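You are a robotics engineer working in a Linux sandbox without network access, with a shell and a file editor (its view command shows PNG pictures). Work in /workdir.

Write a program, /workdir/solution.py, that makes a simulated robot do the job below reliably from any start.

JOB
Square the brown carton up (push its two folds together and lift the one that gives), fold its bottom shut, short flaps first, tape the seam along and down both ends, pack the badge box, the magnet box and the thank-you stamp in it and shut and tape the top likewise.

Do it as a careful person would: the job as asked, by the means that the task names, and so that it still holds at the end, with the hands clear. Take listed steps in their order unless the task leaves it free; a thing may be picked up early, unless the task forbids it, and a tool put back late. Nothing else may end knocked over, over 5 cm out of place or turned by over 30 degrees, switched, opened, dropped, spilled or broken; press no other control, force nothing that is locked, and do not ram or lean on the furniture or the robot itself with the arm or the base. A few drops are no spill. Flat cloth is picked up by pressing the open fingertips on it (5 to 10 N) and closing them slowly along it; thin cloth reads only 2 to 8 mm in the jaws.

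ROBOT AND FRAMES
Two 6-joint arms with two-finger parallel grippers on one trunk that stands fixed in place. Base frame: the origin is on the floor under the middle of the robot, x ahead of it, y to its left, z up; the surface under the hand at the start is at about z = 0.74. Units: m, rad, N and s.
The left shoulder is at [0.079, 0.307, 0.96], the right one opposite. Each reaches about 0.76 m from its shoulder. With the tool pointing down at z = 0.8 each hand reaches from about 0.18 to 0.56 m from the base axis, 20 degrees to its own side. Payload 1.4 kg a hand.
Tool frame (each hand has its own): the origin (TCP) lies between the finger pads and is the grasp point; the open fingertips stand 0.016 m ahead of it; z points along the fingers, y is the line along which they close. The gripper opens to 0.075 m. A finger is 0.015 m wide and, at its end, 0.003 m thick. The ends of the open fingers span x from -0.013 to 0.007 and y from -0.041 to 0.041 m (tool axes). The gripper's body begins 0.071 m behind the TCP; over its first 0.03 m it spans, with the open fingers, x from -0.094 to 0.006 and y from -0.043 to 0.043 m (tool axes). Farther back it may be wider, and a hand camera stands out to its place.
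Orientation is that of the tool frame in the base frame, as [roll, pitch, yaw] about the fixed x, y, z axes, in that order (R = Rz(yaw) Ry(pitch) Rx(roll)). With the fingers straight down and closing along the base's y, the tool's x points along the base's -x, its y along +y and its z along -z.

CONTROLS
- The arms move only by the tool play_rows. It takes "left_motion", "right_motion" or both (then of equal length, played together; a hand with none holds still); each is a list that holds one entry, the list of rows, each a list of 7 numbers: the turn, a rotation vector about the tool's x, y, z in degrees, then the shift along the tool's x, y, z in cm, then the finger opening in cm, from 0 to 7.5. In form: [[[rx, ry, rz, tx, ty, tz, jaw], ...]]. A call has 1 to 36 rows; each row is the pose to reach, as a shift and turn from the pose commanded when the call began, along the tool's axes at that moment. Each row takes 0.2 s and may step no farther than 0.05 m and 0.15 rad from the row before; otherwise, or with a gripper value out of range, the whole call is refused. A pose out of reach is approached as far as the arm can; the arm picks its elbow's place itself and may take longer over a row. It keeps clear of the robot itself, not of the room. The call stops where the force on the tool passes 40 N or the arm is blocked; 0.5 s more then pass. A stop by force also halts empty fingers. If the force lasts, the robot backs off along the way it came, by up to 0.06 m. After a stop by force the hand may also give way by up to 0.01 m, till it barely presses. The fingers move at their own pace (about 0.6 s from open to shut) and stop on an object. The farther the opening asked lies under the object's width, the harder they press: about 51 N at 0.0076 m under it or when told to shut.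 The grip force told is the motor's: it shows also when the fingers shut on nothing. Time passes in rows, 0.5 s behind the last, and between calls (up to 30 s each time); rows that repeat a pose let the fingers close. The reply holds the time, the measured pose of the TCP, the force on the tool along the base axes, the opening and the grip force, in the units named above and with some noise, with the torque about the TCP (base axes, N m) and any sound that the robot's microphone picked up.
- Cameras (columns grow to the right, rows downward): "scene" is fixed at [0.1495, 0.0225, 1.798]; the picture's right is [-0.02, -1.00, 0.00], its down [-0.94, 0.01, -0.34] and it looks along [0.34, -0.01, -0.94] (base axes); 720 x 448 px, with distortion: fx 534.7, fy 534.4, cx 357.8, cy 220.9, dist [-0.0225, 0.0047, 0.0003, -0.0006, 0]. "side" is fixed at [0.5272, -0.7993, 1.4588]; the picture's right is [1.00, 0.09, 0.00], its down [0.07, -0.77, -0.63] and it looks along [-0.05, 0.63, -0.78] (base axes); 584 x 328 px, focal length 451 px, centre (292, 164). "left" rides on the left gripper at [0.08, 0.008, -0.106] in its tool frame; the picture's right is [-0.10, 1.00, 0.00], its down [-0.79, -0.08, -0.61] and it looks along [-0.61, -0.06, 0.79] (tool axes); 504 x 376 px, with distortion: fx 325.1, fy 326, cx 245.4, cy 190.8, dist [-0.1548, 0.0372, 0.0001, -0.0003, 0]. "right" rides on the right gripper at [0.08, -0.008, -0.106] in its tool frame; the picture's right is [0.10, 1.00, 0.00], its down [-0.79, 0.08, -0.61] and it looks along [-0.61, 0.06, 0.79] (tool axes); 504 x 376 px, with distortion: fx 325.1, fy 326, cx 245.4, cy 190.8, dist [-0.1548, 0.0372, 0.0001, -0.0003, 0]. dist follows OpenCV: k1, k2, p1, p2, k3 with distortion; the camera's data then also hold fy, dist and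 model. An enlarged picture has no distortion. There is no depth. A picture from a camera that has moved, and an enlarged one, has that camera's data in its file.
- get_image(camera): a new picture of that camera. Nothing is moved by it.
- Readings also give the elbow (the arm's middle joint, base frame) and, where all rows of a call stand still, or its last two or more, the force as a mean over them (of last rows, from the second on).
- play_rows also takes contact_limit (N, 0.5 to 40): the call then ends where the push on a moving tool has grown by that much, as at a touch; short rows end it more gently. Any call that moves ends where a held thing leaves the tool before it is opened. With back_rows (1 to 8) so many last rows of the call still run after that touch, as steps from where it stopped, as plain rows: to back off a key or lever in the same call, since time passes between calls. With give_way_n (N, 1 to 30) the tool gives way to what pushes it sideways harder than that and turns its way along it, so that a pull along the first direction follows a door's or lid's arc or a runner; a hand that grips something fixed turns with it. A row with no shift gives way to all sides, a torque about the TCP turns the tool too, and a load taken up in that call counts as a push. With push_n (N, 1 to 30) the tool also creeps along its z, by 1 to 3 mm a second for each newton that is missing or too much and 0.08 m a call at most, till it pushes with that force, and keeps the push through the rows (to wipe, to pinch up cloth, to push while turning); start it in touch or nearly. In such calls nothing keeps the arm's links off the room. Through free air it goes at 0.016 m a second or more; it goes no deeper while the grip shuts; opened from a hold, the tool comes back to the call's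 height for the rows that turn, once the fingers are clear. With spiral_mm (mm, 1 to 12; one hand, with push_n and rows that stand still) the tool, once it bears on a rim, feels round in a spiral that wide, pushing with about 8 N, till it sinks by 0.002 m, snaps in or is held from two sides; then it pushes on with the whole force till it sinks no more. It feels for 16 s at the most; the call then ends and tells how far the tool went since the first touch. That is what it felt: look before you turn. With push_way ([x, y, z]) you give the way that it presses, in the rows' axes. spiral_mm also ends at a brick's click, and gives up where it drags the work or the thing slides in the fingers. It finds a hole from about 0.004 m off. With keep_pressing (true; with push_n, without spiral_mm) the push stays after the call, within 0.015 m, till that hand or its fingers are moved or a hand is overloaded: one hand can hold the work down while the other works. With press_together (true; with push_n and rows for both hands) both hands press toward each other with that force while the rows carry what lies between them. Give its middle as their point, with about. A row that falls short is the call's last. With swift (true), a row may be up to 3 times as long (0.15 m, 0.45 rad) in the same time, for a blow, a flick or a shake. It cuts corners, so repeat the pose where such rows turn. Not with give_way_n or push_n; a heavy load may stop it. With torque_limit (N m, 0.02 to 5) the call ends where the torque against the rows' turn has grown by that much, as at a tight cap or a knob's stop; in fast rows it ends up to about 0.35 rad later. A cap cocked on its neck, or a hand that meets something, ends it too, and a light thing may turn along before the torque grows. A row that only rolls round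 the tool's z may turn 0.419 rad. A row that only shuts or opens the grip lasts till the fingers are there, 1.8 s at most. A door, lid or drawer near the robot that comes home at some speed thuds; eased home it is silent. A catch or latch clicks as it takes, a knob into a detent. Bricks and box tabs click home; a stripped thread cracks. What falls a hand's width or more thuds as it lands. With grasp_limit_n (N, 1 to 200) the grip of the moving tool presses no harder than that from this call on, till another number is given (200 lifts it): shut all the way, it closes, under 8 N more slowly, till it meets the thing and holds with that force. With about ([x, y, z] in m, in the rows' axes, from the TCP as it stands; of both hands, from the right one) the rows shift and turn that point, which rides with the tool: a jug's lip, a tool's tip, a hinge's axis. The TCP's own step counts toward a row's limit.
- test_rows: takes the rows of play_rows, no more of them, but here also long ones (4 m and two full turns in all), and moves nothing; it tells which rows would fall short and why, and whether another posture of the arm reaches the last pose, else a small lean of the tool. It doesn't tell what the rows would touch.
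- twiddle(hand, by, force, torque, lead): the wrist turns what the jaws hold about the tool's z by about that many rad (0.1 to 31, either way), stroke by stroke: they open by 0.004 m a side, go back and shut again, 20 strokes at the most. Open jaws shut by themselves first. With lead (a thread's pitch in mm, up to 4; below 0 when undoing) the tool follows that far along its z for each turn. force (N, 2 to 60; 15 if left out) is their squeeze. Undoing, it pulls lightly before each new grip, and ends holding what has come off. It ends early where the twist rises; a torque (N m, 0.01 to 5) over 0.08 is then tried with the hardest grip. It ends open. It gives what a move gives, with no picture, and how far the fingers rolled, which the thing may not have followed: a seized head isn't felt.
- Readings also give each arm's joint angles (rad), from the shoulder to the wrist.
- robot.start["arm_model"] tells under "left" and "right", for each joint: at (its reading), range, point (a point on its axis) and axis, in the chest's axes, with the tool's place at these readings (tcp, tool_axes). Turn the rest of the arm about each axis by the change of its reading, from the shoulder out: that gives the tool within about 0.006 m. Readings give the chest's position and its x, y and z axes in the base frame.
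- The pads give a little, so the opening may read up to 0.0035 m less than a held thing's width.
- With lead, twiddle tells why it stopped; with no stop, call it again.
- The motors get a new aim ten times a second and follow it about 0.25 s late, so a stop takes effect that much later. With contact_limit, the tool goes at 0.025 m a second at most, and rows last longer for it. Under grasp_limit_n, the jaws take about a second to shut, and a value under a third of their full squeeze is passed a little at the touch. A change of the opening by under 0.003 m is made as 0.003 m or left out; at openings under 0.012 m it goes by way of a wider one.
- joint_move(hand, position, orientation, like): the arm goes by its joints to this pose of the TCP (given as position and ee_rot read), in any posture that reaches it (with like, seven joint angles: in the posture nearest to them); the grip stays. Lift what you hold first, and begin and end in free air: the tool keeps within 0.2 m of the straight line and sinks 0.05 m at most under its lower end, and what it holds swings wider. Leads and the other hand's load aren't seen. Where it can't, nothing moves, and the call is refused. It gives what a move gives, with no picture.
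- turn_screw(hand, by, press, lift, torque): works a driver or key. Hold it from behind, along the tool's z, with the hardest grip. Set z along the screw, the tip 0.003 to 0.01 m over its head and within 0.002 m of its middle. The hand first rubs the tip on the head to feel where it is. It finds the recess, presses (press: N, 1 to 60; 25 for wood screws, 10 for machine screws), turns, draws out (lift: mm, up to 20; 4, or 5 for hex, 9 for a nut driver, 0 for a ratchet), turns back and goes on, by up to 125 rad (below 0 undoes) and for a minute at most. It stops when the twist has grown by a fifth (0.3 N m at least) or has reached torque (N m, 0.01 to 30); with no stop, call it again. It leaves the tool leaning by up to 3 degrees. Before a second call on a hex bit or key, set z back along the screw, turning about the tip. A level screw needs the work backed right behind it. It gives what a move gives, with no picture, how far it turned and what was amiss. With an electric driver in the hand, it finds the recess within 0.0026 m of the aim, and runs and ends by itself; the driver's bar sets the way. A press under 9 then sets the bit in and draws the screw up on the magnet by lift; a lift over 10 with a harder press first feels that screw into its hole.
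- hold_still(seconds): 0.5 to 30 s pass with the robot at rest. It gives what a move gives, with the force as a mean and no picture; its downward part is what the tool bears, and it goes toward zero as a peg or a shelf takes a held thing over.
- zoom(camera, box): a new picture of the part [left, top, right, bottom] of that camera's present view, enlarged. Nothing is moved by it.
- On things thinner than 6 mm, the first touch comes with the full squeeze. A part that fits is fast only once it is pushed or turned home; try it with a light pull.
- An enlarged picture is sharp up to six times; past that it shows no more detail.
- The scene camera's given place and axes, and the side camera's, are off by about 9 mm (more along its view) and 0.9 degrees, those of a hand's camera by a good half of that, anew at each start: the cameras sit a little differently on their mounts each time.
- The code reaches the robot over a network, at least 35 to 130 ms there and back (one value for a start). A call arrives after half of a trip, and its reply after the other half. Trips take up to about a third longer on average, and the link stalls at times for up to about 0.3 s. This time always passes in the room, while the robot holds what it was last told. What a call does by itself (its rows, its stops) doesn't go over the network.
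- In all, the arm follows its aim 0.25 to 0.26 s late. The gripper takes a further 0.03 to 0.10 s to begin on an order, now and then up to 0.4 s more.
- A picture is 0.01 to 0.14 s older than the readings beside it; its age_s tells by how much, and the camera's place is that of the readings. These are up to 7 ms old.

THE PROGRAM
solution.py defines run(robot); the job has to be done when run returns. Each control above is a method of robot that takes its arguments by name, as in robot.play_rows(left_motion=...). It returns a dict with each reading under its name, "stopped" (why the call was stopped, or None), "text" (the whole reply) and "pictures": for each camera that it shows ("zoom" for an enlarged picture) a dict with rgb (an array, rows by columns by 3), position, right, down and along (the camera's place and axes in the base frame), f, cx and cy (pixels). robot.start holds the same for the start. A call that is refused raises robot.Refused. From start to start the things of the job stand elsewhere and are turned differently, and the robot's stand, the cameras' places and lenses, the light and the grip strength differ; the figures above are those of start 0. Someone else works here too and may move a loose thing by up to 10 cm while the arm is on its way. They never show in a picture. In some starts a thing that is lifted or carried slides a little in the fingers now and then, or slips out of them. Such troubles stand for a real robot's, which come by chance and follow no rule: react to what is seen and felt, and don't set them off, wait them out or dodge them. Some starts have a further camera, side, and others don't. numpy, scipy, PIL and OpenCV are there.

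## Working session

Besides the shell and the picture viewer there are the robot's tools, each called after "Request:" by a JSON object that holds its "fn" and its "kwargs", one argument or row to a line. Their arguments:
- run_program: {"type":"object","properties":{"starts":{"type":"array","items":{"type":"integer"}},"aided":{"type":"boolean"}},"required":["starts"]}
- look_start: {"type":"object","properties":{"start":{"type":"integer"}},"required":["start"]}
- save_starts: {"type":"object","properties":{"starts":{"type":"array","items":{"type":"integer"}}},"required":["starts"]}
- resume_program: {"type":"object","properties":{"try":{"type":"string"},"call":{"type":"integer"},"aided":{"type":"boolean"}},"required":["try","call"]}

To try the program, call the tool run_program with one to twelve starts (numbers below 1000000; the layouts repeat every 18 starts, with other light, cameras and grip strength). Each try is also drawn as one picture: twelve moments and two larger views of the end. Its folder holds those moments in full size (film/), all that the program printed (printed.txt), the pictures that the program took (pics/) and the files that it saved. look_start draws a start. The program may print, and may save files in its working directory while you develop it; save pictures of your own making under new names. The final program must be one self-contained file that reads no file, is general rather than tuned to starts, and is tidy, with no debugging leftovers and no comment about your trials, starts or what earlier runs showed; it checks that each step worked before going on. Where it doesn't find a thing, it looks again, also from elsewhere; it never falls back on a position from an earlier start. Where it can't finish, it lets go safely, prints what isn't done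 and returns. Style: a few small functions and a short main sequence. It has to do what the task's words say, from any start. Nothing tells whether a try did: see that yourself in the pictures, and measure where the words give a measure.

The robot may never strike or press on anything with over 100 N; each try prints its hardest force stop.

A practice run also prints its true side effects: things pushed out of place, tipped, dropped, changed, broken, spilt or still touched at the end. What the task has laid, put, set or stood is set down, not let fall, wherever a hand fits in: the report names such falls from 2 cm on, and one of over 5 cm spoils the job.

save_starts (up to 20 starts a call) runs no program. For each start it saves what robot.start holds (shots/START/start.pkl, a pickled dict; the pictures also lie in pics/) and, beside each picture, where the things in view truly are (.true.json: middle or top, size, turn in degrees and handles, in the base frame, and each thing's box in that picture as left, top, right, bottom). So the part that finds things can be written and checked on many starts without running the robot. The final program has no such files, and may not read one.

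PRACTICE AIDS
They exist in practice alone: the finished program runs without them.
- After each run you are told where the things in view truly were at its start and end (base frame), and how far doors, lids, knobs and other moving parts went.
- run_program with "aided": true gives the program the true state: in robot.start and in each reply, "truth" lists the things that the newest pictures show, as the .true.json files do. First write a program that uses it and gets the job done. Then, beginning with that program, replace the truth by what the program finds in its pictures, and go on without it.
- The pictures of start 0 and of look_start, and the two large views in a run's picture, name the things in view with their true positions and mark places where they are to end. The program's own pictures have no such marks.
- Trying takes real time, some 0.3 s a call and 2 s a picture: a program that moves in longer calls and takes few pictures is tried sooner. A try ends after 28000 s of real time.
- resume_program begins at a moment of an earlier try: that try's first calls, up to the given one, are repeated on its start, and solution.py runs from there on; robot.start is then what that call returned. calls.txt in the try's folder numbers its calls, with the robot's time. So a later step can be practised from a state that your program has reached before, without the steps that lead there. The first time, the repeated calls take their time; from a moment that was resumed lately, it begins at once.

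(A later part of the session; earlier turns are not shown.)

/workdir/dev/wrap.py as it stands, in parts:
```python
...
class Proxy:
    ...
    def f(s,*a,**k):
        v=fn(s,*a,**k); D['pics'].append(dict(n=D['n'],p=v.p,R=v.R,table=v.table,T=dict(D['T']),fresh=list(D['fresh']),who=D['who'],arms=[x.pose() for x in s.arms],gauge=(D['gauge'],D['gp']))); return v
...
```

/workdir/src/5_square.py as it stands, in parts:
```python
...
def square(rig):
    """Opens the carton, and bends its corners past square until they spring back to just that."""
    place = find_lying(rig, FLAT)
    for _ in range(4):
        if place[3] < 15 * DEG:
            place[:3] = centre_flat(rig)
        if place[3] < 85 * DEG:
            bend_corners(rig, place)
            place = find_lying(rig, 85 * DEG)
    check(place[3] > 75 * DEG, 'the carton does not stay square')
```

```bash
cd /workdir && sed -i 's/        if place\[3\] < 85 \* DEG:/        if place[3] < 80 * DEG:/' src/5_square* && awk '/^== tape/{f=1} f' runs/133_start100/log.txt | grep -v " pic " | cut -c1-210 | head -90
```

```text
== tape #183 280s C[355 -36 866] el-90 az17 W87 B98/98/45/45 T0/0/2/1
  box [356 -37] [17 88 1 95 95 42 44] 0.85 0.98 true C[355 -36 866] el-90 az17 W87 B98/98/45/45 T0/0/2/1
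  flaps [95. 95. 47. 45.]
#186 282s reach_for |r[306 -424 830] e[-6 2 -8]2d F[0 0 1] g74 C[355 -36 866] el-90 az17 W87 B98/98/45/45 T0/0/2/1
  item tape gun [395 -389] err [0 1] 1
#188 284s reach_for |r[357 -415 786] e[-2 1 -4]1d F[-2 1 0] g74 C[355 -36 866] el-90 az17 W87 B98/98/45/45 T0/0/2/1
#189 285s reach_for |r[360 -415 789] e[0 0 -2]0d F[0 0 -3] g74 C[355 -36 866] el-90 az17 W87 B98/98/45/45 T0/0/2/1
#190 287s reach_for |r[355 -413 752] e[-5 3 -3]1d F[0 0 2] g74 C[355 -36 866] el-90 az17 W87 B98/98/45/45 T0/0/2/1
#191 288s __init__ |r[355 -414 752] e[-5 2 -4]1d F[-3 0 4] g22 C[355 -36 866] el-90 az17 W87 B98/98/45/45 T0/0/2/1
#192 291s __init__ |r[361 -419 905] e[5 -2 3]2d F[1 0 -6] g22 C[355 -36 866] el-90 az17 W87 B98/98/45/45 T0/0/2/1
#193 292s rest C[355 -36 866] el-90 az17 W87 B98/98/45/45 T0/0/2/1
  box [356 -37] [17 88 1 95 95 42 44] 0.85 0.98 true C[355 -36 866] el-90 az17 W87 B98/98/45/45 T0/0/2/1
  flaps [95. 95. 47. 45.]
#195 296s hold_flaps |l[319 -50 1007] e[-3 -2 -1]1d F[-2 4 -3] g75 C[355 -36 866] el-90 az17 W87 B98/98/45/45 T0/0/2/1
#196 298s hold_flaps |l[317 -48 971] e[-4 1 -3]1d F[1 -3 1] g75 C[355 -36 866] el-90 az17 W87 B98/98/45/45 T0/0/2/1
#197 299s hold_flaps |l[320 -47 972] e[-2 1 -2]1d F[-1 0 -1] g75 C[355 -36 866] el-90 az17 W87 B98/98/45/45 T0/0/2/1
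#198 300s hold_flaps |l[322 -51 973] e[1 -2 -1]0d F[0 -1 0] g75 C[355 -36 866] el-90 az17 W87 B98/98/45/45 T0/0/2/1
#199 303s hold_flaps |l[319 -52 939] e[-2 -1 -3]1d F[2 -4 5] g75 C[356 -36 866] el-90 az17 W87 B98/98/71/73 T0/0/2/1
#200 305s hold_flaps |l[317 -51 920] e[-4 -1 0]2d F[-2 -1 15] g75 C[355 -35 866] el-90 az17 W87 B98/98/90/90 T0/0/2/0
#201 307s hold_flaps |l[315 -47 921] e[-8 2 1]1d F[0 -3 16] g75 C[354 -33 866] el-90 az17 W87 B98/98/90/90 T0/0/4/-2
#202 308s hold_flaps |l[314 -48 922] e[-12 3 1]2d F[-3 -1 19] g75 C[355 -35 866] el-90 az17 W87 B98/98/90/90 T0/0/3/0
#203 310s hold_flaps |l[318 -51 921] e[-11 2 0]2d F[0 0 18] g75 C[356 -37 866] el-90 az17 W87 B98/98/90/90 T0/0/1/1
  box [356 -37] [17 88 1 95 95 90 90] 0.91 1.0 true C[356 -37 866] el-90 az17 W87 B98/98/90/90 T0/0/1/1
#205 313s measure |l[327 -60 934] e[-2 -7 12]3d F[1 0 5] g75 |r[297 -296 983] e[-13 -31 27]43d F[1 0 0] g0 q[-27 4 106 76 50 -8] dq[2 -19 -6 -4 19 -10] sent[-30 23 112 84 27 3] C[356 -34 866] el-90 az17 W88 B98
#206 313s measure |l[327 -60 932] e[4 -5 6]2d F[0 1 3] g75 |r[297 -296 983] e[-13 -31 27]43d F[0 1 0] g0 q[-27 4 105 76 51 -8] dq[2 -19 -6 -4 19 -10] sent[-30 23 112 84 27 3] C[356 -35 866] el-90 az17 W88 B98/9
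#207 314s measure |l[327 -60 933] e[4 -5 6]2d F[-1 0 3] g75 |r[300 -290 988] e[3 5 5]2d F[1 0 0] g0 C[356 -35 866] el-90 az17 W88 B98/98/83/78 T0/0/2/1
  TROUBLE tape stopped in row 9 (right hand): the held thing left the tool; the commanded pose is now the measured one
#208 315s let_go |l[328 -60 933] e[4 -5 6]2d F[-1 0 4] g75 |r[301 -289 989] e[3 6 6]3d F[0 0 -1] g0 C[356 -35 866] el-90 az17 W88 B98/98/82/78 T0/0/2/1
#209 317s let_go |l[327 -61 933] e[4 -6 7]2d F[0 0 3] g75 |r[302 -289 991] e[4 6 7]3d F[0 0 -1] g10 C[356 -35 866] el-90 az17 W88 B98/98/82/77 T0/0/2/1
#210 318s withdraw |l[333 -67 944] e[6 -6 10]2d F[-1 0 1] g75 |r[301 -288 991] e[-1 1 0]0d F[0 0 -1] g10 C[357 -35 866] el-90 az16 W88 B98/98/72/62 T0/0/2/1
#211 320s withdraw |l[319 -51 966] e[3 -1 0]1d F[1 0 0] g75 |r[299 -301 1023] e[1 1 -2]0d F[-2 2 -2] g10 C[347 -29 866] el-90 az17 W88 B98/98/52/53 T0/0/2/1
#212 321s withdraw |l[316 -48 978] e[0 1 -4]0d F[1 0 -2] g75 |r[310 -309 1035] e[12 -7 -7]3d F[-1 2 -1] g10 C[347 -29 866] el-90 az17 W88 B98/98/52/53 T0/0/2/1
#213 323s back_off |r[311 -309 1035] e[13 -7 -7]3d F[-1 2 -1] g10 C[347 -29 866] el-90 az17 W88 B98/98/52/53 T0/0/2/1
#214 324s back_off C[347 -29 866] el-90 az17 W88 B98/98/52/53 T0/0/2/1
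  box [347 -29] [17 88 1 95 95 90 90] 0.92 0.96 true C[347 -29 866] el-90 az17 W88 B98/98/52/53 T0/0/2/1
  flaps [95. 95. 53. 53.]
#216 326s carry |l[297 119 921] e[-7 4 -5]3d F[3 0 0] g0 |r[387 -176 922] e[-4 -3 -4]2d F[0 1 1] g0 C[347 -29 866] el-90 az17 W88 B98/98/52/53 T0/0/2/1
#217 328s carry |l[320 57 883] e[-1 1 -4]1d F[-1 2 1] g0 |r[372 -113 885] e[-1 1 -1]1d F[3 0 0] g0 C[347 -29 866] el-90 az17 W88 B98/98/52/53 T0/0/2/1
#218 329s carry |l[321 56 885] e[0 1 -2]1d F[0 0 -2] g0 |r[372 -113 885] e[-1 1 -1]1d F[3 -1 0] g0 C[347 -29 866] el-90 az17 W88 B98/98/52/53 T0/0/2/1
#219 331s carry |l[325 47 886] e[1 -1 0]0d F[-4 6 0] g0 |r[368 -104 886] e[-3 2 -1]1d F[4 -6 -1] g0 C[347 -30 866] el-90 az17 W87 B98/98/52/53 T0/0/1/1
#220 333s carry |l[333 42 886] e[-1 -3 0]1d F[-4 7 1] g0 |r[375 -109 884] e[-5 0 -2]1d F[-1 -6 -2] g0 C[355 -34 866] el-90 az17 W87 B98/98/52/53 T0/0/0/1
#221 334s carry |l[334 47 888] e[2 -2 2]0d F[1 -3 0] g0 |r[380 -114 885] e[-2 0 -2]1d F[-3 0 -1] g0 C[355 -34 866] el-90 az17 W87 B98/98/52/53 T0/0/0/1
#222 335s carry |l[315 110 930] e[2 -2 3]1d F[0 0 -2] g0 |r[402 -176 925] e[1 0 -1]1d F[-3 1 0] g0 C[355 -34 866] el-90 az17 W87 B98/98/52/53 T0/0/0/1
#223 338s rest C[355 -34 866] el-90 az17 W87 B98/98/52/53 T0/0/0/1
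  box [355 -35] [17 88 0 95 95 90 90] 0.91 0.94 true C[355 -34 866] el-90 az17 W87 B98/98/52/53 T0/0/0/1
  flaps [95. 95. 54. 52.]
#226 342s views_around |r[314 -205 1013] e[-2 0 -3]1d F[0 0 2] g75 C[355 -34 866] el-90 az17 W87 B98/98/52/53 T0/0/0/1
#229 344s views_around |r[326 -499 1017] e[-1 0 0]0d F[3 0 1] g75 C[355 -34 866] el-90 az17 W87 B98/98/52/53 T0/0/0/1
#232 347s views_around |r[320 -302 1014] e[-1 -1 0]1d F[0 0 -1] g75 C[355 -34 866] el-90 az17 W87 B98/98/52/53 T0/0/0/1
#235 350s views_around |r[305 6 1024] e[0 -2 -1]1d F[-1 -3 -2] g75 C[355 -34 866] el-90 az17 W87 B98/98/52/53 T0/0/0/1
#238 353s views_around |r[325 -396 1013] e[1 0 -1]0d F[2 2 2] g75 C[355 -34 866] el-90 az17 W87 B98/98/52/53 T0/0/0/1
#241 356s views_around |r[308 -105 1019] e[-2 0 0]1d F[0 -3 -1] g75 C[355 -34 866] el-90 az17 W87 B98/98/52/53 T0/0/0/1
#244 371s rest C[355 -34 866] el-90 az17 W87 B98/98/52/53 T0/0/0/1
  fallen (-90, -21) [ 315.28  -205.505   -8.324] [1.84 2.16 2.43 2.48 1.46] {'name': 'teal tape gun', 'centre': [0.315, -0.198, 0.801], 'size': [0.307, 0.125, 0.058], 'yaw': -11.0, 'tilt': 90, 'foot_top_z': [0.
#245 374s topple_gun |r[355 -151 961] e[-3 0 -1]1d F[-3 -1 -2] g0 C[355 -34 866] el-90 az17 W87 B98/98/52/53 T0/0/0/1
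#246 381s topple_gun |r[341 -255 959] e[-2 0 -3]1d F[0 1 -1] g0 C[355 -42 866] el-90 az17 W88 B98/98/52/52 T0/0/0/1
#247 383s rest C[355 -42 866] el-90 az17 W88 B98/98/52/52 T0/0/0/1
#249 386s views_around |r[314 -205 1013] e[-2 1 -3]1d F[1 0 0] g75 C[355 -42 866] el-90 az16 W88 B98/98/52/52 T0/0/1/1
#252 389s views_around |r[327 -500 1016] e[0 -1 -1]0d F[2 1 1] g75 C[355 -42 866] el-90 az16 W88 B98/98/52/52 T0/0/1/1
#255 391s views_around |r[321 -301 1013] e[0 -1 -1]1d F[1 0 -1] g75 C[355 -42 866] el-90 az16 W88 B98/98/52/52 T0/0/1/1
#258 394s views_around |r[304 5 1024] e[-1 -2 -1]1d F[-1 -3 -2] g75 C[355 -42 866] el-90 az16 W88 B98/98/52/52 T0/0/1/1
#261 398s views_around |r[325 -395 1016] e[0 1 1]0d F[2 1 2] g75 C[355 -42 866] el-90 az16 W88 B98/98/52/52 T0/0/1/1
#264 400s views_around |r[308 -105 1017] e[-3 0 -3]1d F[-2 -3 -1] g75 C[355 -42 866] el-90 az16 W88 B98/98/52/52 T0/0/1/1
#267 419s rest C[355 -42 866] el-90 az16 W88 B98/98/52/52 T0/0/1/1
  fallen (90, -6) [ 303.091 -239.35   -55.048] [2.04 1.77 2.85 2.71 1.89] {'name': 'teal tape gun', 'centre': [0.305, -0.224, 0.789], 'size': [0.307, 0.125, 0.058], 'yaw': -57.0, 'tilt': 90, 'foot_top_z': [0.67
#268 420s topple_gun |r[270 -297 960] e[-2 4 -2]1d F[0 0 0] g0 C[355 -42 866] el-90 az16 W88 B98/98/52/52 T0/0/1/1
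#269 428s topple_gun |r[356 -246 958] e[-3 -5 -4]1d F[-1 0 -2] g0 C[355 -42 866] el-90 az16 W88 B98/98/52/52 T0/0/1/1
#270 429s rest C[355 -42 866] el-90 az16 W88 B98/98/52/52 T0/0/1/1
#272 433s views_around |r[315 -205 1014] e[-1 1 -2]1d F[0 -1 1] g75 C[355 -42 866] el-90 az16 W88 B98/98/52/52 T0/0/1/1
#275 436s views_around |r[328 -500 1015] e[1 -1 -2]0d F[2 1 1] g75 C[355 -42 866] el-90 az16 W88 B98/98/52/52 T0/0/1/1
#278 438s views_around |r[319 -300 1014] e[-2 1 0]1d F[1 -1 -1] g75 C[355 -42 866] el-90 az16 W88 B98/98/52/52 T0/0/1/1
#281 440s views_around |r[303 7 1022] e[-2 0 -3]1d F[0 -2 -2] g75 C[355 -42 866] el-90 az16 W88 B98/98/52/52 T0/0/1/1
#284 444s views_around |r[323 -394 1015] e[-1 2 1]0d F[1 1 1] g75 C[355 -42 866] el-90 az16 W88 B98/98/52/52 T0/0/1/1
#287 447s views_around |r[309 -105 1015] e[-2 0 -4]1d F[-2 -3 -2] g75 C[355 -42 866] el-90 az16 W88 B98/98/52/52 T0/0/1/1
#290 467s rest C[355 -42 866] el-90 az16 W88 B98/98/52/52 T0/0/1/1
  fallen (90, -6) [ 356.338 -207.428  -21.887] [1.62 1.95 2.44 2.29 1.48] {'name': 'teal tape gun', 'centre': [0.351, -0.197, 0.789], 'size': [0.307, 0.125, 0.058], 'yaw': -23.0, 'tilt': 90, 'foot_top_z': [0.67
#291 469s topple_gun |r[362 -271 956] e[-2 4 -6]1d F[-3 0 -2] g0 C[355 -42 866] el-90 az16 W88 B98/98/52/52 T0/0/1/1
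#292 476s topple_gun |r[405 -182 962] e[1 -4 0]1d F[-3 -2 -2] g0 C[355 -42 866] el-90 az16 W88 B98/98/52/52 T0/0/1/1
#293 478s rest C[355 -42 866] el-90 az16 W88 B98/98/52/52 T0/0/1/1
#295 482s views_around |r[314 -205 1014] e[-2 1 -2]1d F[0 0 0] g75 C[355 -42 866] el-90 az16 W88 B98/98/52/52 T0/0/1/1
#298 485s views_around |r[327 -498 1015] e[0 1 -2]0d F[2 0 1] g75 C[355 -42 866] el-90 az16 W88 B98/98/52/52 T0/0/1/1
#301 487s views_around |r[320 -303 1012] e[-1 -3 -2]1d F[1 0 -1] g75 C[355 -42 866] el-90 az16 W88 B98/98/52/52 T0/0/1/1
#304 490s views_around |r[305 7 1025] e[0 -1 0]1d F[-1 -3 -2] g75 C[355 -42 866] el-90 az16 W88 B98/98/52/52 T0/0/1/1
#307 493s views_around |r[324 -396 1013] e[0 1 -2]0d F[1 1 1] g75 C[355 -42 866] el-90 az16 W88 B98/98/52/52 T0/0/1/1
#310 496s views_around |r[310 -106 1018] e[-1 -1 -2]1d F[-1 -2 -2] g75 C[355 -42 866] el-90 az16 W88 B98/98/52/52 T0/0/1/1
#313 514s rest C[355 -42 866] el-90 az16 W88 B98/98/52/52 T0/0/1/1
  fallen (0, 0) [ 198.182 -245.598 -157.494] [1.71 1.65 0.76 0.79 0.74] {'name': 'teal tape gun', 'centre': [0.371, -0.166, 0.789], 'size': [0.307, 0.125, 0.058], 'yaw': 18.0, 'tilt': 90, 'foot_top_z': [0.676, 
#314 517s turn_gun |r[292 -186 852] e[-1 2 -1]1d F[0 1 1] g75 C[349 -22 866] el-90 az12 W88 B98/98/52/52 T0/0/1/0
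#315 519s turn_gun |r[302 -183 758] e[8 5 5]2d F[1 0 6] g75 C[349 -7 866] el-90 az12 W88 B98/98/52/52 T0/0/2/-1
#316 523s turn_gun |r[307 -184 757] e[13 4 4]3d F[-2 -2 11] g48 C[349 -7 866] el-90 az12 W88 B98/98/52/52 T0/0/2/-1
```

View /workdir/runs/133_start100/film.png

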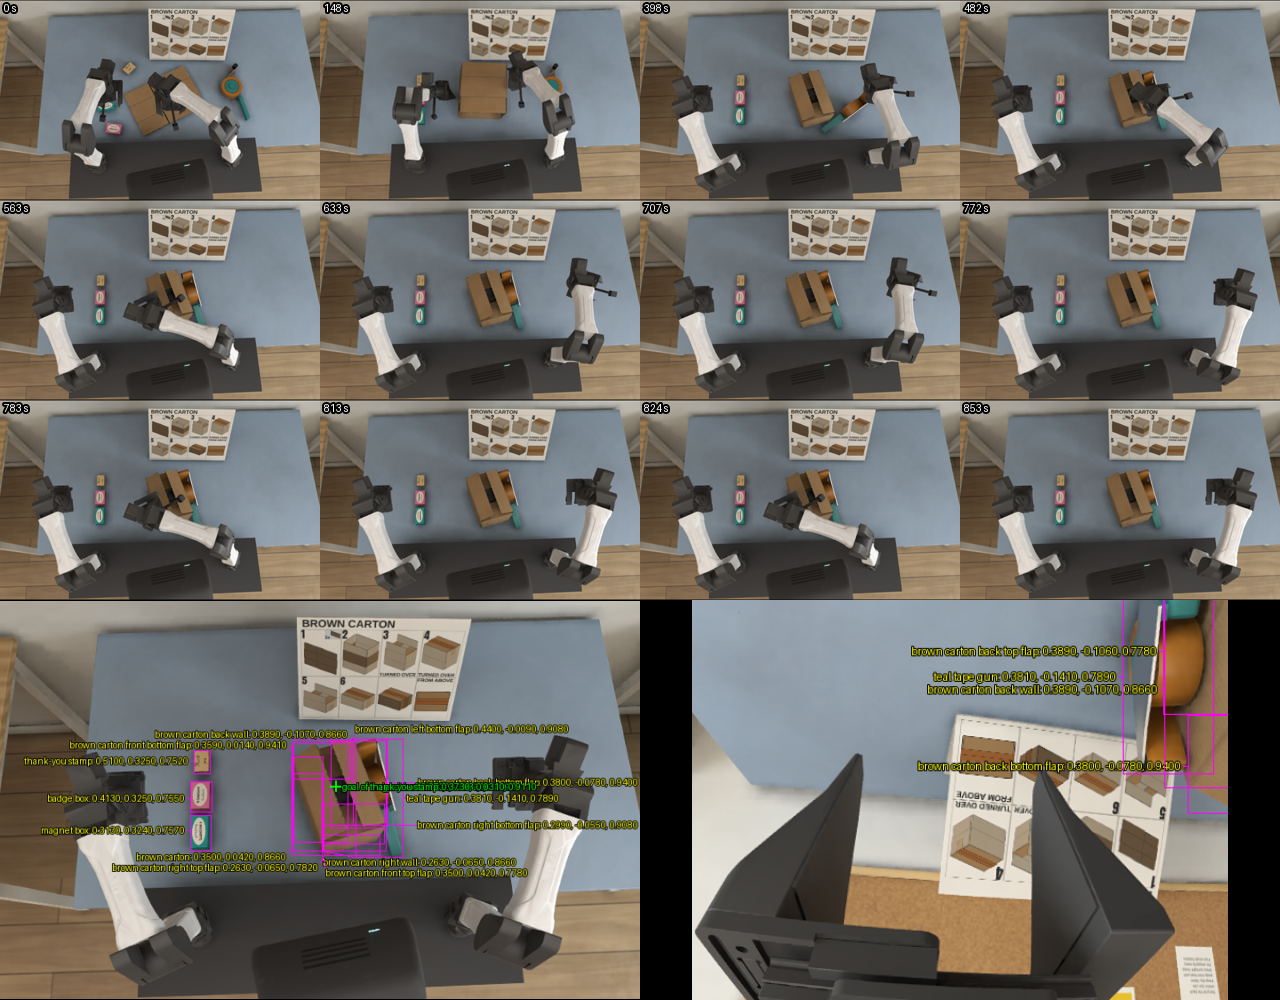

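```bash
cd /workdir && sed -n '216,$p' src/8_tape*
```

```text
class Taping:
    """Guides the gun's roller round the carton. It rolls freely, so it may not press on the corners."""

    def __init__(self, rig, gun, box):
        self.rig, self.gun, self.box = rig, gun, box
        self.drag, self.hand, self.felt = ZERO, None, None

    def roll(self, u, z, slope, normal=ZERO, force=0.0, tolerance=0.008, give=0.03):
        """Rolls on to u and z, pressing on the face with this normal, which is then taken to be where it is felt."""
        rig, box, v = self.rig, self.box, np.interp(u, [0.09, 0.12], [-0.002, FAR_STRAY])
        for _ in range(5):
            self.drag = self.drag - (self.drag @ normal) * normal
            leg = {rig.right: self.gun.over(box, u, z, slope, self.drag - force * normal, v)}
            if self.hand:
                leg[rig.left] = self.hand._replace(wrench=self.hand.wrench + np.r_[force * self.brace, ZERO])
            rig.move([leg], step=0.006 if force else 0.012, swing=0.05, rows=2)
            check(rig.right.gap > 0.015, 'the tape gun has slipped')
            note('gun', self.gun, box, round(1000 * u), round(1000 * z), round(force, 1), np.round([box.u, box.v, Z] @ self.drag, 1))  #dev
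            miss = box.at(u, v, z) - self.gun.roller()
            beyond = miss @ normal
            stray = miss - beyond * normal
            check(abs(beyond) < give, 'the roller does not bear on the carton')
            box.c = box.c - beyond * normal
            if abs(beyond) < 0.003:
                self.drag = np.clip(self.drag + 60 * stray, -2, 2)
            if norm(stray) < tolerance:
                break
        check(norm(stray) < 0.015, 'the roller does not follow the carton')

    def glide(self, u, z, slope, tolerance=0.012):
        self.drag = 0.5 * self.drag
        self.roll(u, z, slope, tolerance=tolerance)

    def follow(self):
        """Looks where the carton has got to, allowing for how much farther than seen the far wall was felt."""
        seen = follow_box(self.rig, self.box)
        if seen:
            if self.felt is None:
                self.felt = np.clip(0.75 * (self.box.c - seen.c) @ seen.u, -0.008, 0.012)
            seen.c = seen.c + self.felt * seen.u
            self.box = seen

    def far_wall(self):
        rig, gun, box = self.rig, self.gun, self.box
        rig.go(gun.arm, gun.over(box, 0.09, 0.04, 62), step=0.02, hold=0)
        self.roll(0.09, TOP, 62, Z, 2)
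        rig.go(gun.arm, gun.over(box, 0.09, 0.04, 62), gun.over(box, 0.15, 0.04, 68),
               gun.over(box, 0.147, DEPTH, 80, v=FAR_STRAY), step=0.02, swing=0.07, hold=0)
        self.hand, self.brace = rig.left.aim, 0.45 * box.u
        self.glide(END + 0.01, DEPTH, 80, 0.005)
        self.roll(END, DEPTH, 80, box.u, 2)
        self.roll(END, DEPTH, 80, box.u, 5)
        self.drag = self.drag + 0.7 * Z
        for z, slope in ((-0.051, 79), (-0.038, 76), (-0.025, 72), (-0.013, 68)):
            self.roll(END, z, slope, box.u, 5, 0.005)
        self.glide(END + 0.003, -0.008, 66)
        self.hand = None
        self.glide(END + 0.003, 0.026, 62)
        self.glide(0.1, 0.024, 62, 0.004)
        self.roll(0.1, TOP, 62, Z, 2.5, 0.004)

    def seam(self, start, end):
        for u in np.linspace(start, end, 1 + int((start - end) / 0.012)):
            self.roll(u, TOP, np.interp(u, [-0.1, 0.06], [53, 62]), Z, np.interp(u, [0.03, 0.06], [7, 10]))

    def near_wall(self):
        rig, box = self.rig, self.box
        hold_far_end(rig, box)
        self.gun.choose_twist(box)
        with suppress(Trouble):  # It may run over the corner by itself.
            self.roll(-0.098, TOP, 52, Z, 6, 0.003, give=0.008)
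            self.glide(-0.098, TOP + 0.004, 52)
            self.glide(-END - 0.012, TOP + 0.004, 48, 0.008)
        self.glide(-END - 0.01, -0.017, 42, 0.004)
        self.hand, self.brace = rig.left.aim, -0.45 * box.u
        self.roll(-END, -0.017, 41, -box.u, 2.5, 0.004)
        for z in np.linspace(-0.017, DEPTH, 5):
            with suppress(OutOfReach):
                self.roll(-END, z, 41, -box.u, 5.5, 0.005)

    def cut(self):
        """Tips the gun until the blade cuts, and takes it away."""
        rig, gun, box = self.rig, self.gun, self.box
        rig.heard.clear()
        with suppress(Trouble):
            for slope in (48, 53, 58, 63):
                self.roll(-END - 0.0008 * (slope - 46), DEPTH, slope, -box.u, 5, 0.014)
                if 'snap' in ' '.join(rig.heard):
                    break
        rig.move([{rig.left: self.hand, gun.arm: gun.over(box, -0.148, DEPTH, slope)}], step=0.006, rows=3, hold=0)
        rig.move([{rig.left: Aim(self.hand.p + 0.01 * Z, self.hand.R), gun.arm: gun.over(box, -0.15, -0.01, 57)},
                  {rig.left: Aim(self.hand.p + 0.06 * Z, self.hand.R), gun.arm: gun.over(box, -0.145, 0.04, 60)}],
                 step=0.02, hold=0)


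def lay_tape(rig, gun):
    box = find_box(rig)
    hold_flaps(rig, box)
    box = follow_box(rig, box)
    check(box and (np.abs(box.place - WORK_PLACES[rig.upright]) < [0.02, 0.025, 7 * DEG]).all(), 'the carton has moved')
    gun.measure()
    rig.travel({gun.arm: gun.over(box, 0.06, 0.06, 50, v=-0.2)}, {gun.arm: gun.over(box, 0.09, 0.08, 55, v=-0.1)})
    taping = Taping(rig, gun, box)
    taping.far_wall()
    taping.seam(0.1, 0.075)
    leave_flaps(rig, box)
    taping.follow()
    taping.seam(0.062, -0.09)
    taping.follow()
    taping.near_wall()
    taping.cut()
    rig.rest()


def bare_length(view, box, start, end):
    """How much of the line from start to end looks like the card beside it, and so has no tape on it."""
    line = np.linspace(start, end, int(norm(end - start) / 0.002))[:, None]
    colours = np.dstack([view.warm, 2 * view.green, 0.7 * np.log(view.light)]).astype(np.float32)
    band = line + np.outer(np.linspace(-0.01, 0.01, 9), box.v)
    middle, *sides = (np.median(sample(colours, view.project(band + v * box.v)), 1) for v in (0, 0.05, -0.05))
    contrast = np.linalg.norm(np.maximum(middle - sides, [-np.inf, -np.inf, 0]), axis=2).min(0)
    return 0.002 * (contrast < 0.08).sum()


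def check_tape(rig):
    """Looks at the seam from above, and at each end with a hand's camera."""
    box = find_box(rig)
    bare = [bare_length(rig.overview(box.c, 0.35), box, box.at(-0.106, 0, 0), box.at(0.106, 0, 0))]
    walls = {arm: box.at(arm.side * (LENGTH / 2 + CARD), 0, 0) for arm in rig.arms}
    rig.travel({arm: gaze(wall - 0.03 * Z, box.at(arm.side * 0.21, arm.side * 0.15, 0.11), 30)
                for arm, wall in walls.items()}, hold=1)
    bare += [bare_length(rig.look(arm), box, wall - 0.008 * Z, wall - 0.044 * Z) for arm, wall in walls.items()]
    rig.rest()
    note('bare', np.round(bare, 3))  #dev
    check(max(bare) < 0.007, 'the tape has a gap')


def tape(rig):
    """Tapes the far end, the seam and the near end in one run, and puts the gun back."""
    fold_long_flaps(rig)
    lay_tape(rig, Gun(rig))
    put_back(rig, rig.right)
    rig.places['tape gun'] = rig.places.pop('gun home')
    check_tape(rig)
```

```bash
cd /workdir && grep "fallen" runs/133_start100/log.txt | cut -c1-420 | head -4; grep -h "fallen" runs/1[0-3]*/log.txt | sed -e "s/{'name.*'centre'/ /" -e "s/'size.*'yaw'//" -e "s/'foot.*//" | cut -c1-150 | sort | uniq | head -70; python3 - <<'EOF'
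import cv2,numpy as np
d='runs/133_start100/pics/'
ims=[]
for n in (225,248,271,294):
    im=cv2.imread(f'{d}{n}_scene.png')[150:400,340:620]; ims.append(cv2.resize(im,(420,375),interpolation=cv2.INTER_CUBIC))
r=[cv2.resize(cv2.imread(f'{d}{n}_right.png'),(420,313)) for n in (234,257,280,303)]
cv2.imwrite('v/m.png',np.vstack([np.hstack(ims),np.hstack(r)]))
EOF
```

```text
  fallen (-90, -21) [ 315.28  -205.505   -8.324] [1.84 2.16 2.43 2.48 1.46] {'name': 'teal tape gun', 'centre': [0.315, -0.198, 0.801], 'size': [0.307, 0.125, 0.058], 'yaw': -11.0, 'tilt': 90, 'foot_top_z': [0.733, 0.869], 'handles': [[0.223, -0.18, 0.815]]}
  fallen (90, -6) [ 303.091 -239.35   -55.048] [2.04 1.77 2.85 2.71 1.89] {'name': 'teal tape gun', 'centre': [0.305, -0.224, 0.789], 'size': [0.307, 0.125, 0.058], 'yaw': -57.0, 'tilt': 90, 'foot_top_z': [0.676, 0.903], 'handles': [[0.254, -0.146, 0.772]]}
  fallen (90, -6) [ 356.338 -207.428  -21.887] [1.62 1.95 2.44 2.29 1.48] {'name': 'teal tape gun', 'centre': [0.351, -0.197, 0.789], 'size': [0.307, 0.125, 0.058], 'yaw': -23.0, 'tilt': 90, 'foot_top_z': [0.676, 0.903], 'handles': [[0.265, -0.161, 0.772]]}
  fallen (0, 0) [ 198.182 -245.598 -157.494] [1.71 1.65 0.76 0.79 0.74] {'name': 'teal tape gun', 'centre': [0.371, -0.166, 0.789], 'size': [0.307, 0.125, 0.058], 'yaw': 18.0, 'tilt': 90, 'foot_top_z': [0.676, 0.903], 'handles': [[0.283, -0.195, 0.772]]}
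  fallen (-90, -21) [ 315.28  -205.505   -8.324] [1.84 2.16 2.43 2.48 1.46]  : [0.315, -0.198, 0.801], : -11.0, 'tilt': 90, 
  fallen (-90, -21) [ 484.236 -314.955 -170.846] [1.95 2.03 2.1  2.65 1.04]  : [0.5, -0.311, 0.79], : -171.0, 'tilt': 90, 
  fallen (-90, 48) [ 385.031 -542.266  -73.558] [0.98 2.   1.54 1.7  2.86]  : [0.395, -0.548, 0.827], : -74.0, 'tilt': 90, 
  fallen (-90, 48) [ 385.061 -542.075  -73.554] [1.05 2.03 2.   2.08 2.89]  : [0.395, -0.548, 0.827], : -74.0, 'tilt': 90, 
  fallen (0, 0) [ 165.236 -222.172 -164.801] [1.36 1.02 0.77 0.79 0.73]  : [0.381, -0.141, 0.789], : 17.0, 'tilt': 90, 
  fallen (0, 0) [ 168.454 -231.024 -156.275] [1.26 1.14 0.77 0.79 0.74]  : [0.381, -0.141, 0.789], : 17.0, 'tilt': 90, 
  fallen (0, 0) [ 184.426 -235.348 -157.043] [1.62 1.31 0.77 0.79 0.74]  : [0.376, -0.153, 0.789], : 16.0, 'tilt': 90, 
  fallen (0, 0) [ 198.182 -245.598 -157.494] [1.71 1.65 0.76 0.79 0.74]  : [0.371, -0.166, 0.789], : 18.0, 'tilt': 90, 
  fallen (0, 0) [ 199.583 -235.614 -158.425] [1.66 1.6  0.77 0.79 0.74]  : [0.374, -0.159, 0.789], : 17.0, 'tilt': 90, 
  fallen (0, 0) [ 200.681 -218.789 -163.33 ] [1.6  1.29 0.76 0.79 0.74]  : [0.376, -0.142, 0.789], : 19.0, 'tilt': 90, 
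  fallen (0, 0) [ 393.105 -451.4     49.74 ] [3.07 2.27 2.29 2.49 2.24]  : [0.405, -0.454, 0.769], : 49.0, 'tilt': 0, 
  fallen (0, 0) [ 393.136 -451.723   49.66 ] [3.09 2.28 2.28 2.48 2.25]  : [0.405, -0.454, 0.769], : 49.0, 'tilt': 0, 
  fallen (0, 0) [ 397.224 -536.723   19.459] [3.36 2.3  2.28 2.61 1.99]  : [0.4, -0.543, 0.769], : 19.0, 'tilt': 0, 
  fallen (0, 0) [ 404.484 -391.746   14.157] [3.15 2.33 2.46 2.58 2.06]  : [0.41, -0.393, 0.769], : 14.0, 'tilt': 0, 
  fallen (0, 0) [ 448.04  -466.348  -11.221] [3.07 2.01 2.06 2.37 1.87]  : [0.443, -0.467, 0.769], : -12.0, 'tilt': 0, 
  fallen (0, 0) [ 448.628 -505.916   -4.718] [3.08 2.26 2.3  2.38 1.86]  : [0.453, -0.506, 0.769], : -6.0, 'tilt': 0, 
  fallen (0, 0) [ 448.738 -505.839   -4.699] [3.08 2.26 2.31 2.4  1.84]  : [0.453, -0.506, 0.769], : -6.0, 'tilt': 0, 
  fallen (0, 0) [ 449.251 -519.592   24.207] [3.16 2.29 2.18 2.58 1.89]  : [0.451, -0.523, 0.769], : 23.0, 'tilt': 0, 
  fallen (0, 0) [ 455.418 -462.72    32.497] [3.12 2.34 2.13 2.63 2.24]  : [0.459, -0.47, 0.769], : 31.0, 'tilt': 0, 
  fallen (0, 0) [ 456.269 -461.033   32.51 ] [3.12 2.34 2.15 2.64 2.19]  : [0.459, -0.469, 0.769], : 31.0, 'tilt': 0, 
  fallen (0, 0) [ 456.305 -457.819   32.946] [3.1  2.37 2.15 2.65 2.21]  : [0.458, -0.468, 0.769], : 32.0, 'tilt': 0, 
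  fallen (0, 0) [ 456.962 -457.534   32.555] [3.14 2.36 2.15 2.64 2.18]  : [0.459, -0.468, 0.769], : 31.0, 'tilt': 0, 
  fallen (0, 0) [ 465.906 -523.376   28.033] [3.04 2.26 2.38 2.65 2.14]  : [0.471, -0.521, 0.769], : 27.0, 'tilt': 0, 
  fallen (0, 0) [ 469.063 -538.253   30.647] [3.03 2.26 2.35 2.71 2.36]  : [0.473, -0.542, 0.769], : 31.0, 'tilt': 0, 
  fallen (0, 0) [ 470.503 -189.576 -182.527] [2.25 1.89 1.73 0.98 1.3 ]  : [0.486, -0.185, 0.769], : 176.0, 'tilt': 0, 
  fallen (0, 0) [ 473.869 -568.115    7.213] [3.1  2.34 2.34 2.43 2.02]  : [0.468, -0.571, 0.769], : 8.0, 'tilt': 0, 
  fallen (0, 0) [ 488.758 -590.507   21.469] [3.07 2.24 2.39 2.56 2.05]  : [0.479, -0.6, 0.769], : 21.0, 'tilt': 0, 
  fallen (0, 0) [ 492.361 -562.674   26.792] [2.96 2.26 2.32 2.7  2.29]  : [0.497, -0.567, 0.769], : 27.0, 'tilt': 0, 
  fallen (0, 0) [ 516.657 -721.221   28.886] [2.69 2.16 2.26 2.61 1.64]  : [0.531, -0.723, 0.769], : 29.0, 'tilt': 0, 
  fallen (0, 0) [ 516.944 -721.311   28.763] [2.72 2.15 2.16 2.6  1.65]  : [0.531, -0.723, 0.769], : 29.0, 'tilt': 0, 
  fallen (0, 0) [ 521.415 -716.115   30.025] [2.69 2.14 2.16 2.63 1.64]  : [0.531, -0.723, 0.769], : 29.0, 'tilt': 0, 
  fallen (0, 0) [ 528.504 -740.074   19.919] [2.68 2.1  2.23 2.63 1.64]  : [0.534, -0.744, 0.769], : 21.0, 'tilt': 0, 
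  fallen (0, 0) [ 534.337 -700.451   21.695] [2.71 2.09 2.28 2.65 1.63]  : [0.543, -0.708, 0.769], : 21.0, 'tilt': 0, 
  fallen (0, 0) [ 541.594 -683.053   17.29 ] [2.75 2.07 2.3  2.74 1.61]  : [0.547, -0.688, 0.769], : 17.0, 'tilt': 0, 
  fallen (180, -3) [ 223.622 -439.204   85.887] [1.83 2.47 1.6  1.53 1.5 ]  : [0.232, -0.441, 0.767], : 87.0, 'tilt': 176, 
  fallen (180, -3) [ 228.278 -437.38    84.189] [1.83 2.5  1.61 1.54 1.49]  : [0.231, -0.441, 0.767], : 85.0, 'tilt': 176, 
  fallen (180, -3) [ 228.278 -437.38    84.189] [1.9  1.61 2.5  1.54 1.49]  : [0.231, -0.441, 0.767], : 85.0, 'tilt': 176, 
  fallen (180, -3) [ 228.278 -437.38    84.189] [1.91 1.61 2.5  1.54 1.49]  : [0.228, -0.441, 0.768], : 85.0, 'tilt': 174, 
  fallen (180, -3) [ 299.064 -235.568   48.707] [1.81 2.46 1.83 1.62 0.86]  : [0.299, -0.234, 0.767], : 48.0, 'tilt': 175, 
  fallen (90, -6) [ 303.091 -239.35   -55.048] [2.04 1.77 2.85 2.71 1.89]  : [0.305, -0.224, 0.789], : -57.0, 'tilt': 90, 
  fallen (90, -6) [ 356.338 -207.428  -21.887] [1.62 1.95 2.44 2.29 1.48]  : [0.351, -0.197, 0.789], : -23.0, 'tilt': 90, 
  fallen -90 [ 433.381 -586.451  116.776] {0: 1.04, 90: 1.8, -90: 1.84, 180: 1.12}  : [0.423, -0.543, 0.827], : -66.0, 'tilt': 90, 
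  fallen 180 [ 228.888 -437.289   84.124] {0: 1.27, 90: 1.06, -90: 1.02, 180: 1.63}  : [0.235, -0.44, 0.767], : 85.0, 'tilt': 176, 
  fallen 90 [ 431.429 -582.406  116.564] {0: 0.96, 90: 1.78, -90: 1.78, 180: 1.12}  : [0.423, -0.543, 0.827], : -66.0, 'tilt': 90, [ WARN:0@0.030] global loadsave.cpp:275 findDecoder imread_('runs/133_start100/pics/225_scene.png'): can't open/read file: check file path/integrity
Traceback (most recent call last):
  File "<stdin>", line 5, in <module>
TypeError: 'NoneType' object is not subscriptable
```

View /workdir/v/m.png

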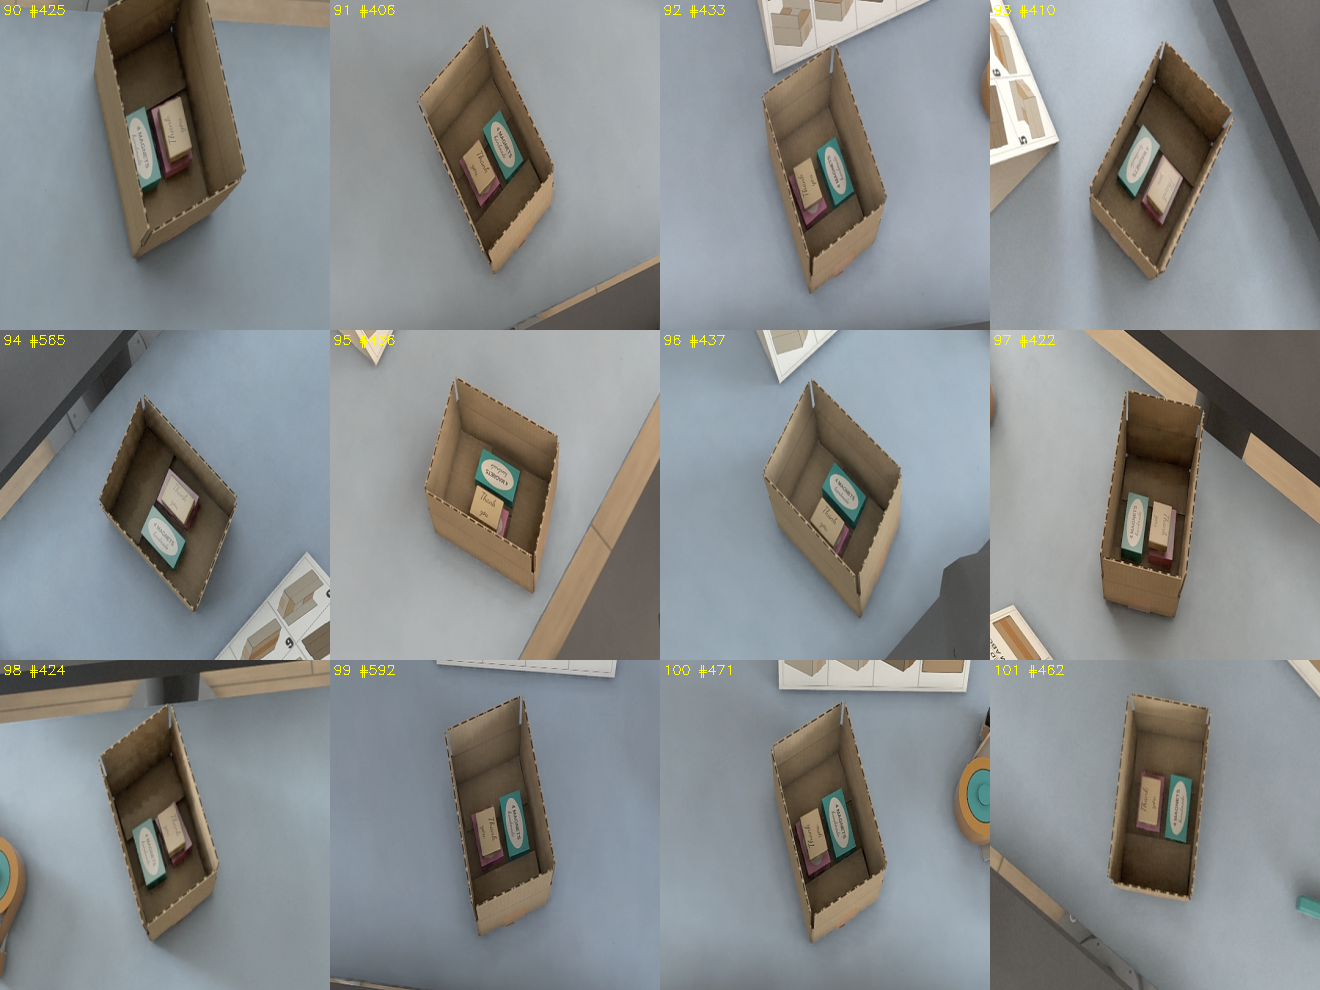

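```bash
cd /workdir && python3 - <<'EOF'
import cv2,numpy as np,glob
d='runs/133_start100/pics/'
fs=sorted(glob.glob(d+'*.png')); print([f[len(d):-4] for f in fs if 214<int(f[len(d):len(d)+3])<300])
def near(n,k): return min((f for f in fs if f.endswith(k+'.png')),key=lambda f:abs(int(f[len(d):len(d)+3])-n))
ims=[cv2.resize(cv2.imread(near(n,'scene'))[150:400,340:620],(420,375),interpolation=cv2.INTER_CUBIC) for n in (225,248,271,294)]
r=[cv2.resize(cv2.imread(near(n,'right')),(420,313)) for n in (234,257,280,303)]
cv2.imwrite('v/m.png',np.vstack([np.hstack(ims),np.hstack(r)]))
EOF
```

```text
['215_scene', '217_right', '224_zoom', '235_zoom', '247_zoom', '257_zoom', '258_scene', '260_scene', '261_right', '263_scene', '264_right', '266_scene', '267_right', '269_scene', '270_right', '272_scene', '273_right', '275_scene', '276_right', '282_scene', '284_scene', '285_right', '287_scene', '288_right', '290_scene', '291_right', '293_scene', '294_right', '296_scene', '297_right', '299_scene']
```

View /workdir/v/m.png

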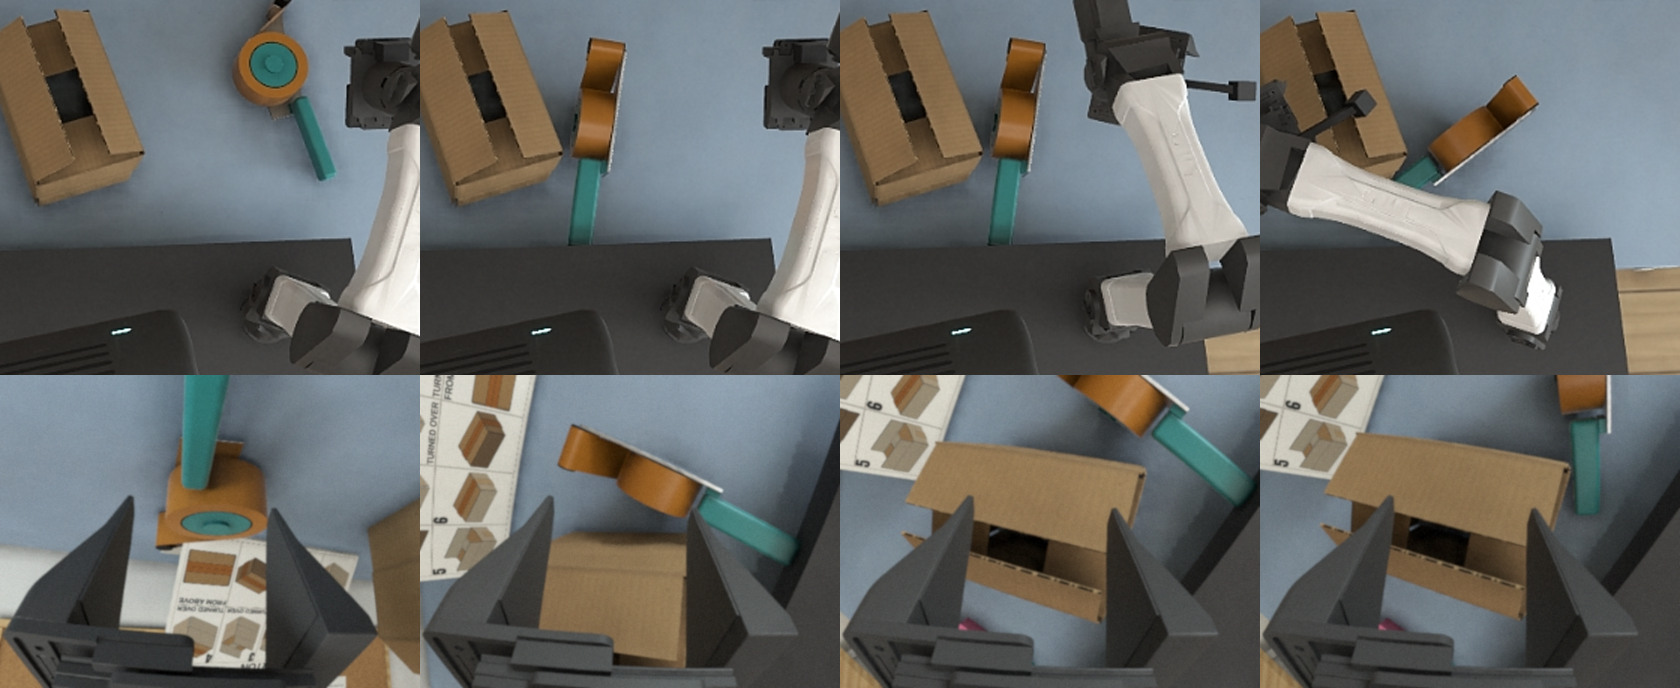

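```bash
cd /workdir && cat dev/off2.py | cut -c1-240; grep -l "fallen (" runs/*/log.txt | tr '\n' ' '; ls dev
```

```text
import glob,os,json,pickle,sys,time
if os.path.exists('/workdir/v/m.png'): os.remove('/workdir/v/m.png')
for f in sorted(glob.glob('/workdir/src/[0-8]_*.py')): exec(compile(open(f).read(),f,'exec'))
np.set_printoptions(precision=3,suppress=True,linewidth=200)
def loadpic(f):
    c=json.load(open(f[:-4]+'.json')); c['rgb']=np.ascontiguousarray(cv2.imread(f)[...,::-1]); return c
def mkview(f,table=None):
    c=loadpic(f); v=View(c,table); v.rgb=cv2.undistort(c['rgb'],v.K,np.array(c['dist'],float)) if c.get('dist') else c['rgb']; return v
def draw(v,B,pose=None,scale=1,full=False,col=(255,0,0),im=None):
    im=cv2.resize(v.rgb,None,fx=scale,fy=scale) if im is None else im
    if B is None: return im
    if full:
        for b in v.project(B,pose):
            for i,j in EDGES: cv2.line(im,*[tuple(np.clip(np.round((b[k]+0.5)*scale-0.5),-9999,9999).astype(int).tolist()) for k in(i,j)],col,1)
    else:
        for q in outline(v,B,pose,0.005)[1]: cv2.circle(im,tuple(np.round((q+0.5)*scale-0.5).astype(int).tolist()),1,col,-1)
    return im
def sheet(ims,cols,w,out='/workdir/v/m.png',ar=0.72):
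    h=int(w*ar); S=np.zeros((h*((len(ims)+cols-1)//cols),w*cols,3),np.uint8)
    for i,im in enumerate(ims):
        k=min(w/im.shape[1],h/im.shape[0]); im=cv2.resize(im,None,fx=k,fy=k,interpolation=cv2.INTER_AREA)[:h,:w]; S[i//cols*h:i//cols*h+im.shape[0],i%cols*w:i%cols*w+im.shape[1]]=im
    cv2.imwrite(out,S[...,::-1])
def true_flat(T):
    P=[];Q=[]
    for k,q in(('c',(-0.075,0)),('c back wall',(0.075,0)),('c left wall',(-0.11,0)),('c back top flap',(0.075,0.0888)),('c back bottom flap',(0.075,-0.0888)),('c front top flap',(-0.075,0.0888)),('c front bottom flap',(-0.075,-0.0888)),('c 
        if k in T: P.append(T[k]['centre'][:2]); Q.append((q[1],-q[0]))
    P=np.array(P);Q=np.array(Q); zp=(P-P.mean(0))@[1,1j]; zq=(Q-Q.mean(0))@[1,1j]; yaw=np.angle((zp*zq.conj()).sum())
    return np.array((*(P.mean(0)-turn(yaw*Z)[:2,:2]@Q.mean(0)),yaw))
LAY=pickle.load(open('/workdir/dev/lay.pkl','rb'))
def rundir(r):
    r,*st=str(r).split(':'); return glob.glob('/workdir/runs/%03d_start%s'%(int(r),st[0] if st else '*'))[0]
def views(r,who=None,cam=None):
    d=rundir(r); P=pickle.load(open(d+'/pics.pkl','rb'))
    fs=sorted([f for f in glob.glob(d+'/pics/*.png') if not os.path.basename(f).startswith('000')],key=lambda f:int(os.path.basename(f).split('_')[0]))[-len(P):]
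    out=[]
    for f,e in zip(fs,P):
        if (who is None or e['who'] in who.split()) and (cam is None or any(f.endswith(c+'.png') for c in cam.split())): out.append((f,e))
    return out
def getview(fe):
    f,e=fe; v=mkview(f,e['table']); v.p,v.R=e['p'],e['R']; v.e=e; v.name=f"#{e['n']} {os.path.basename(f)[:-4]}"; return v
def masks(v,colour='brown'): return (np.dstack([v.mask(colour),v.mask('table')*0.4,v.mask('table')])*255).astype(np.uint8)
def label(im,t): im=im.copy(); cv2.putText(im,t,(4,im.shape[1]//22),0,im.shape[1]/700,(255,255,0),max(1,im.shape[1]//400)); return im
def rigof(r,step):
    d,state,name=pickle.loads(pickle.load(open(rundir(r)+'/snaps.pkl','rb'))[step][1]); A=Arm('left',1),Arm('right',-1)
    for a,st in zip(A,state['arms']): a.__dict__.update(st); a.aim=Aim(*a.aim)
    return A,state
runs/111_start46/log.txt runs/112_start46/log.txt runs/113_start46/log.txt runs/115_start51/log.txt runs/115_start55/log.txt runs/115_start59/log.txt runs/116_start59/log.txt runs/126_start72/log.txt runs/126_start75/log.txt runs/128_start84/log.txt runs/128_start85/log.txt runs/133_start100/log.txt runs/133_start99/log.txt aid.py
base.py
boxerr.py
clear.py
drift.py
e1.py
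e10.py
e11.py
e12.py
e13.py
e14.py
e15.py
e16.py
e17.py
e18.py
e19.py
e2.py
e20.py
e21.py
e22.py
e23.py
e24.py
e25.py
e26.py
e27.py
e3.py
e4.py
e5.py
e6.py
e7.py
e8.py
e9.py
ends.py
fake.py
flapdata.py
flaps.pkl
folds.py
g.sh
gt.py
gun.py
hl.py
holds.py
lay.pkl
mock.py
mock_script.py
off.py
off2.py
packed.py
probe_body.py
reach_all.py
rect.py
rg.py
rig.py
see.py
sub.py
t2.py
t3.py
t_cal.py
t_cal2.py
t_gun.py
t_hold.py
t_kin.py
t_stiff.py
tb.py
uerr.py
vbias.py
walls.py
wrap.py
x_sq.py
```

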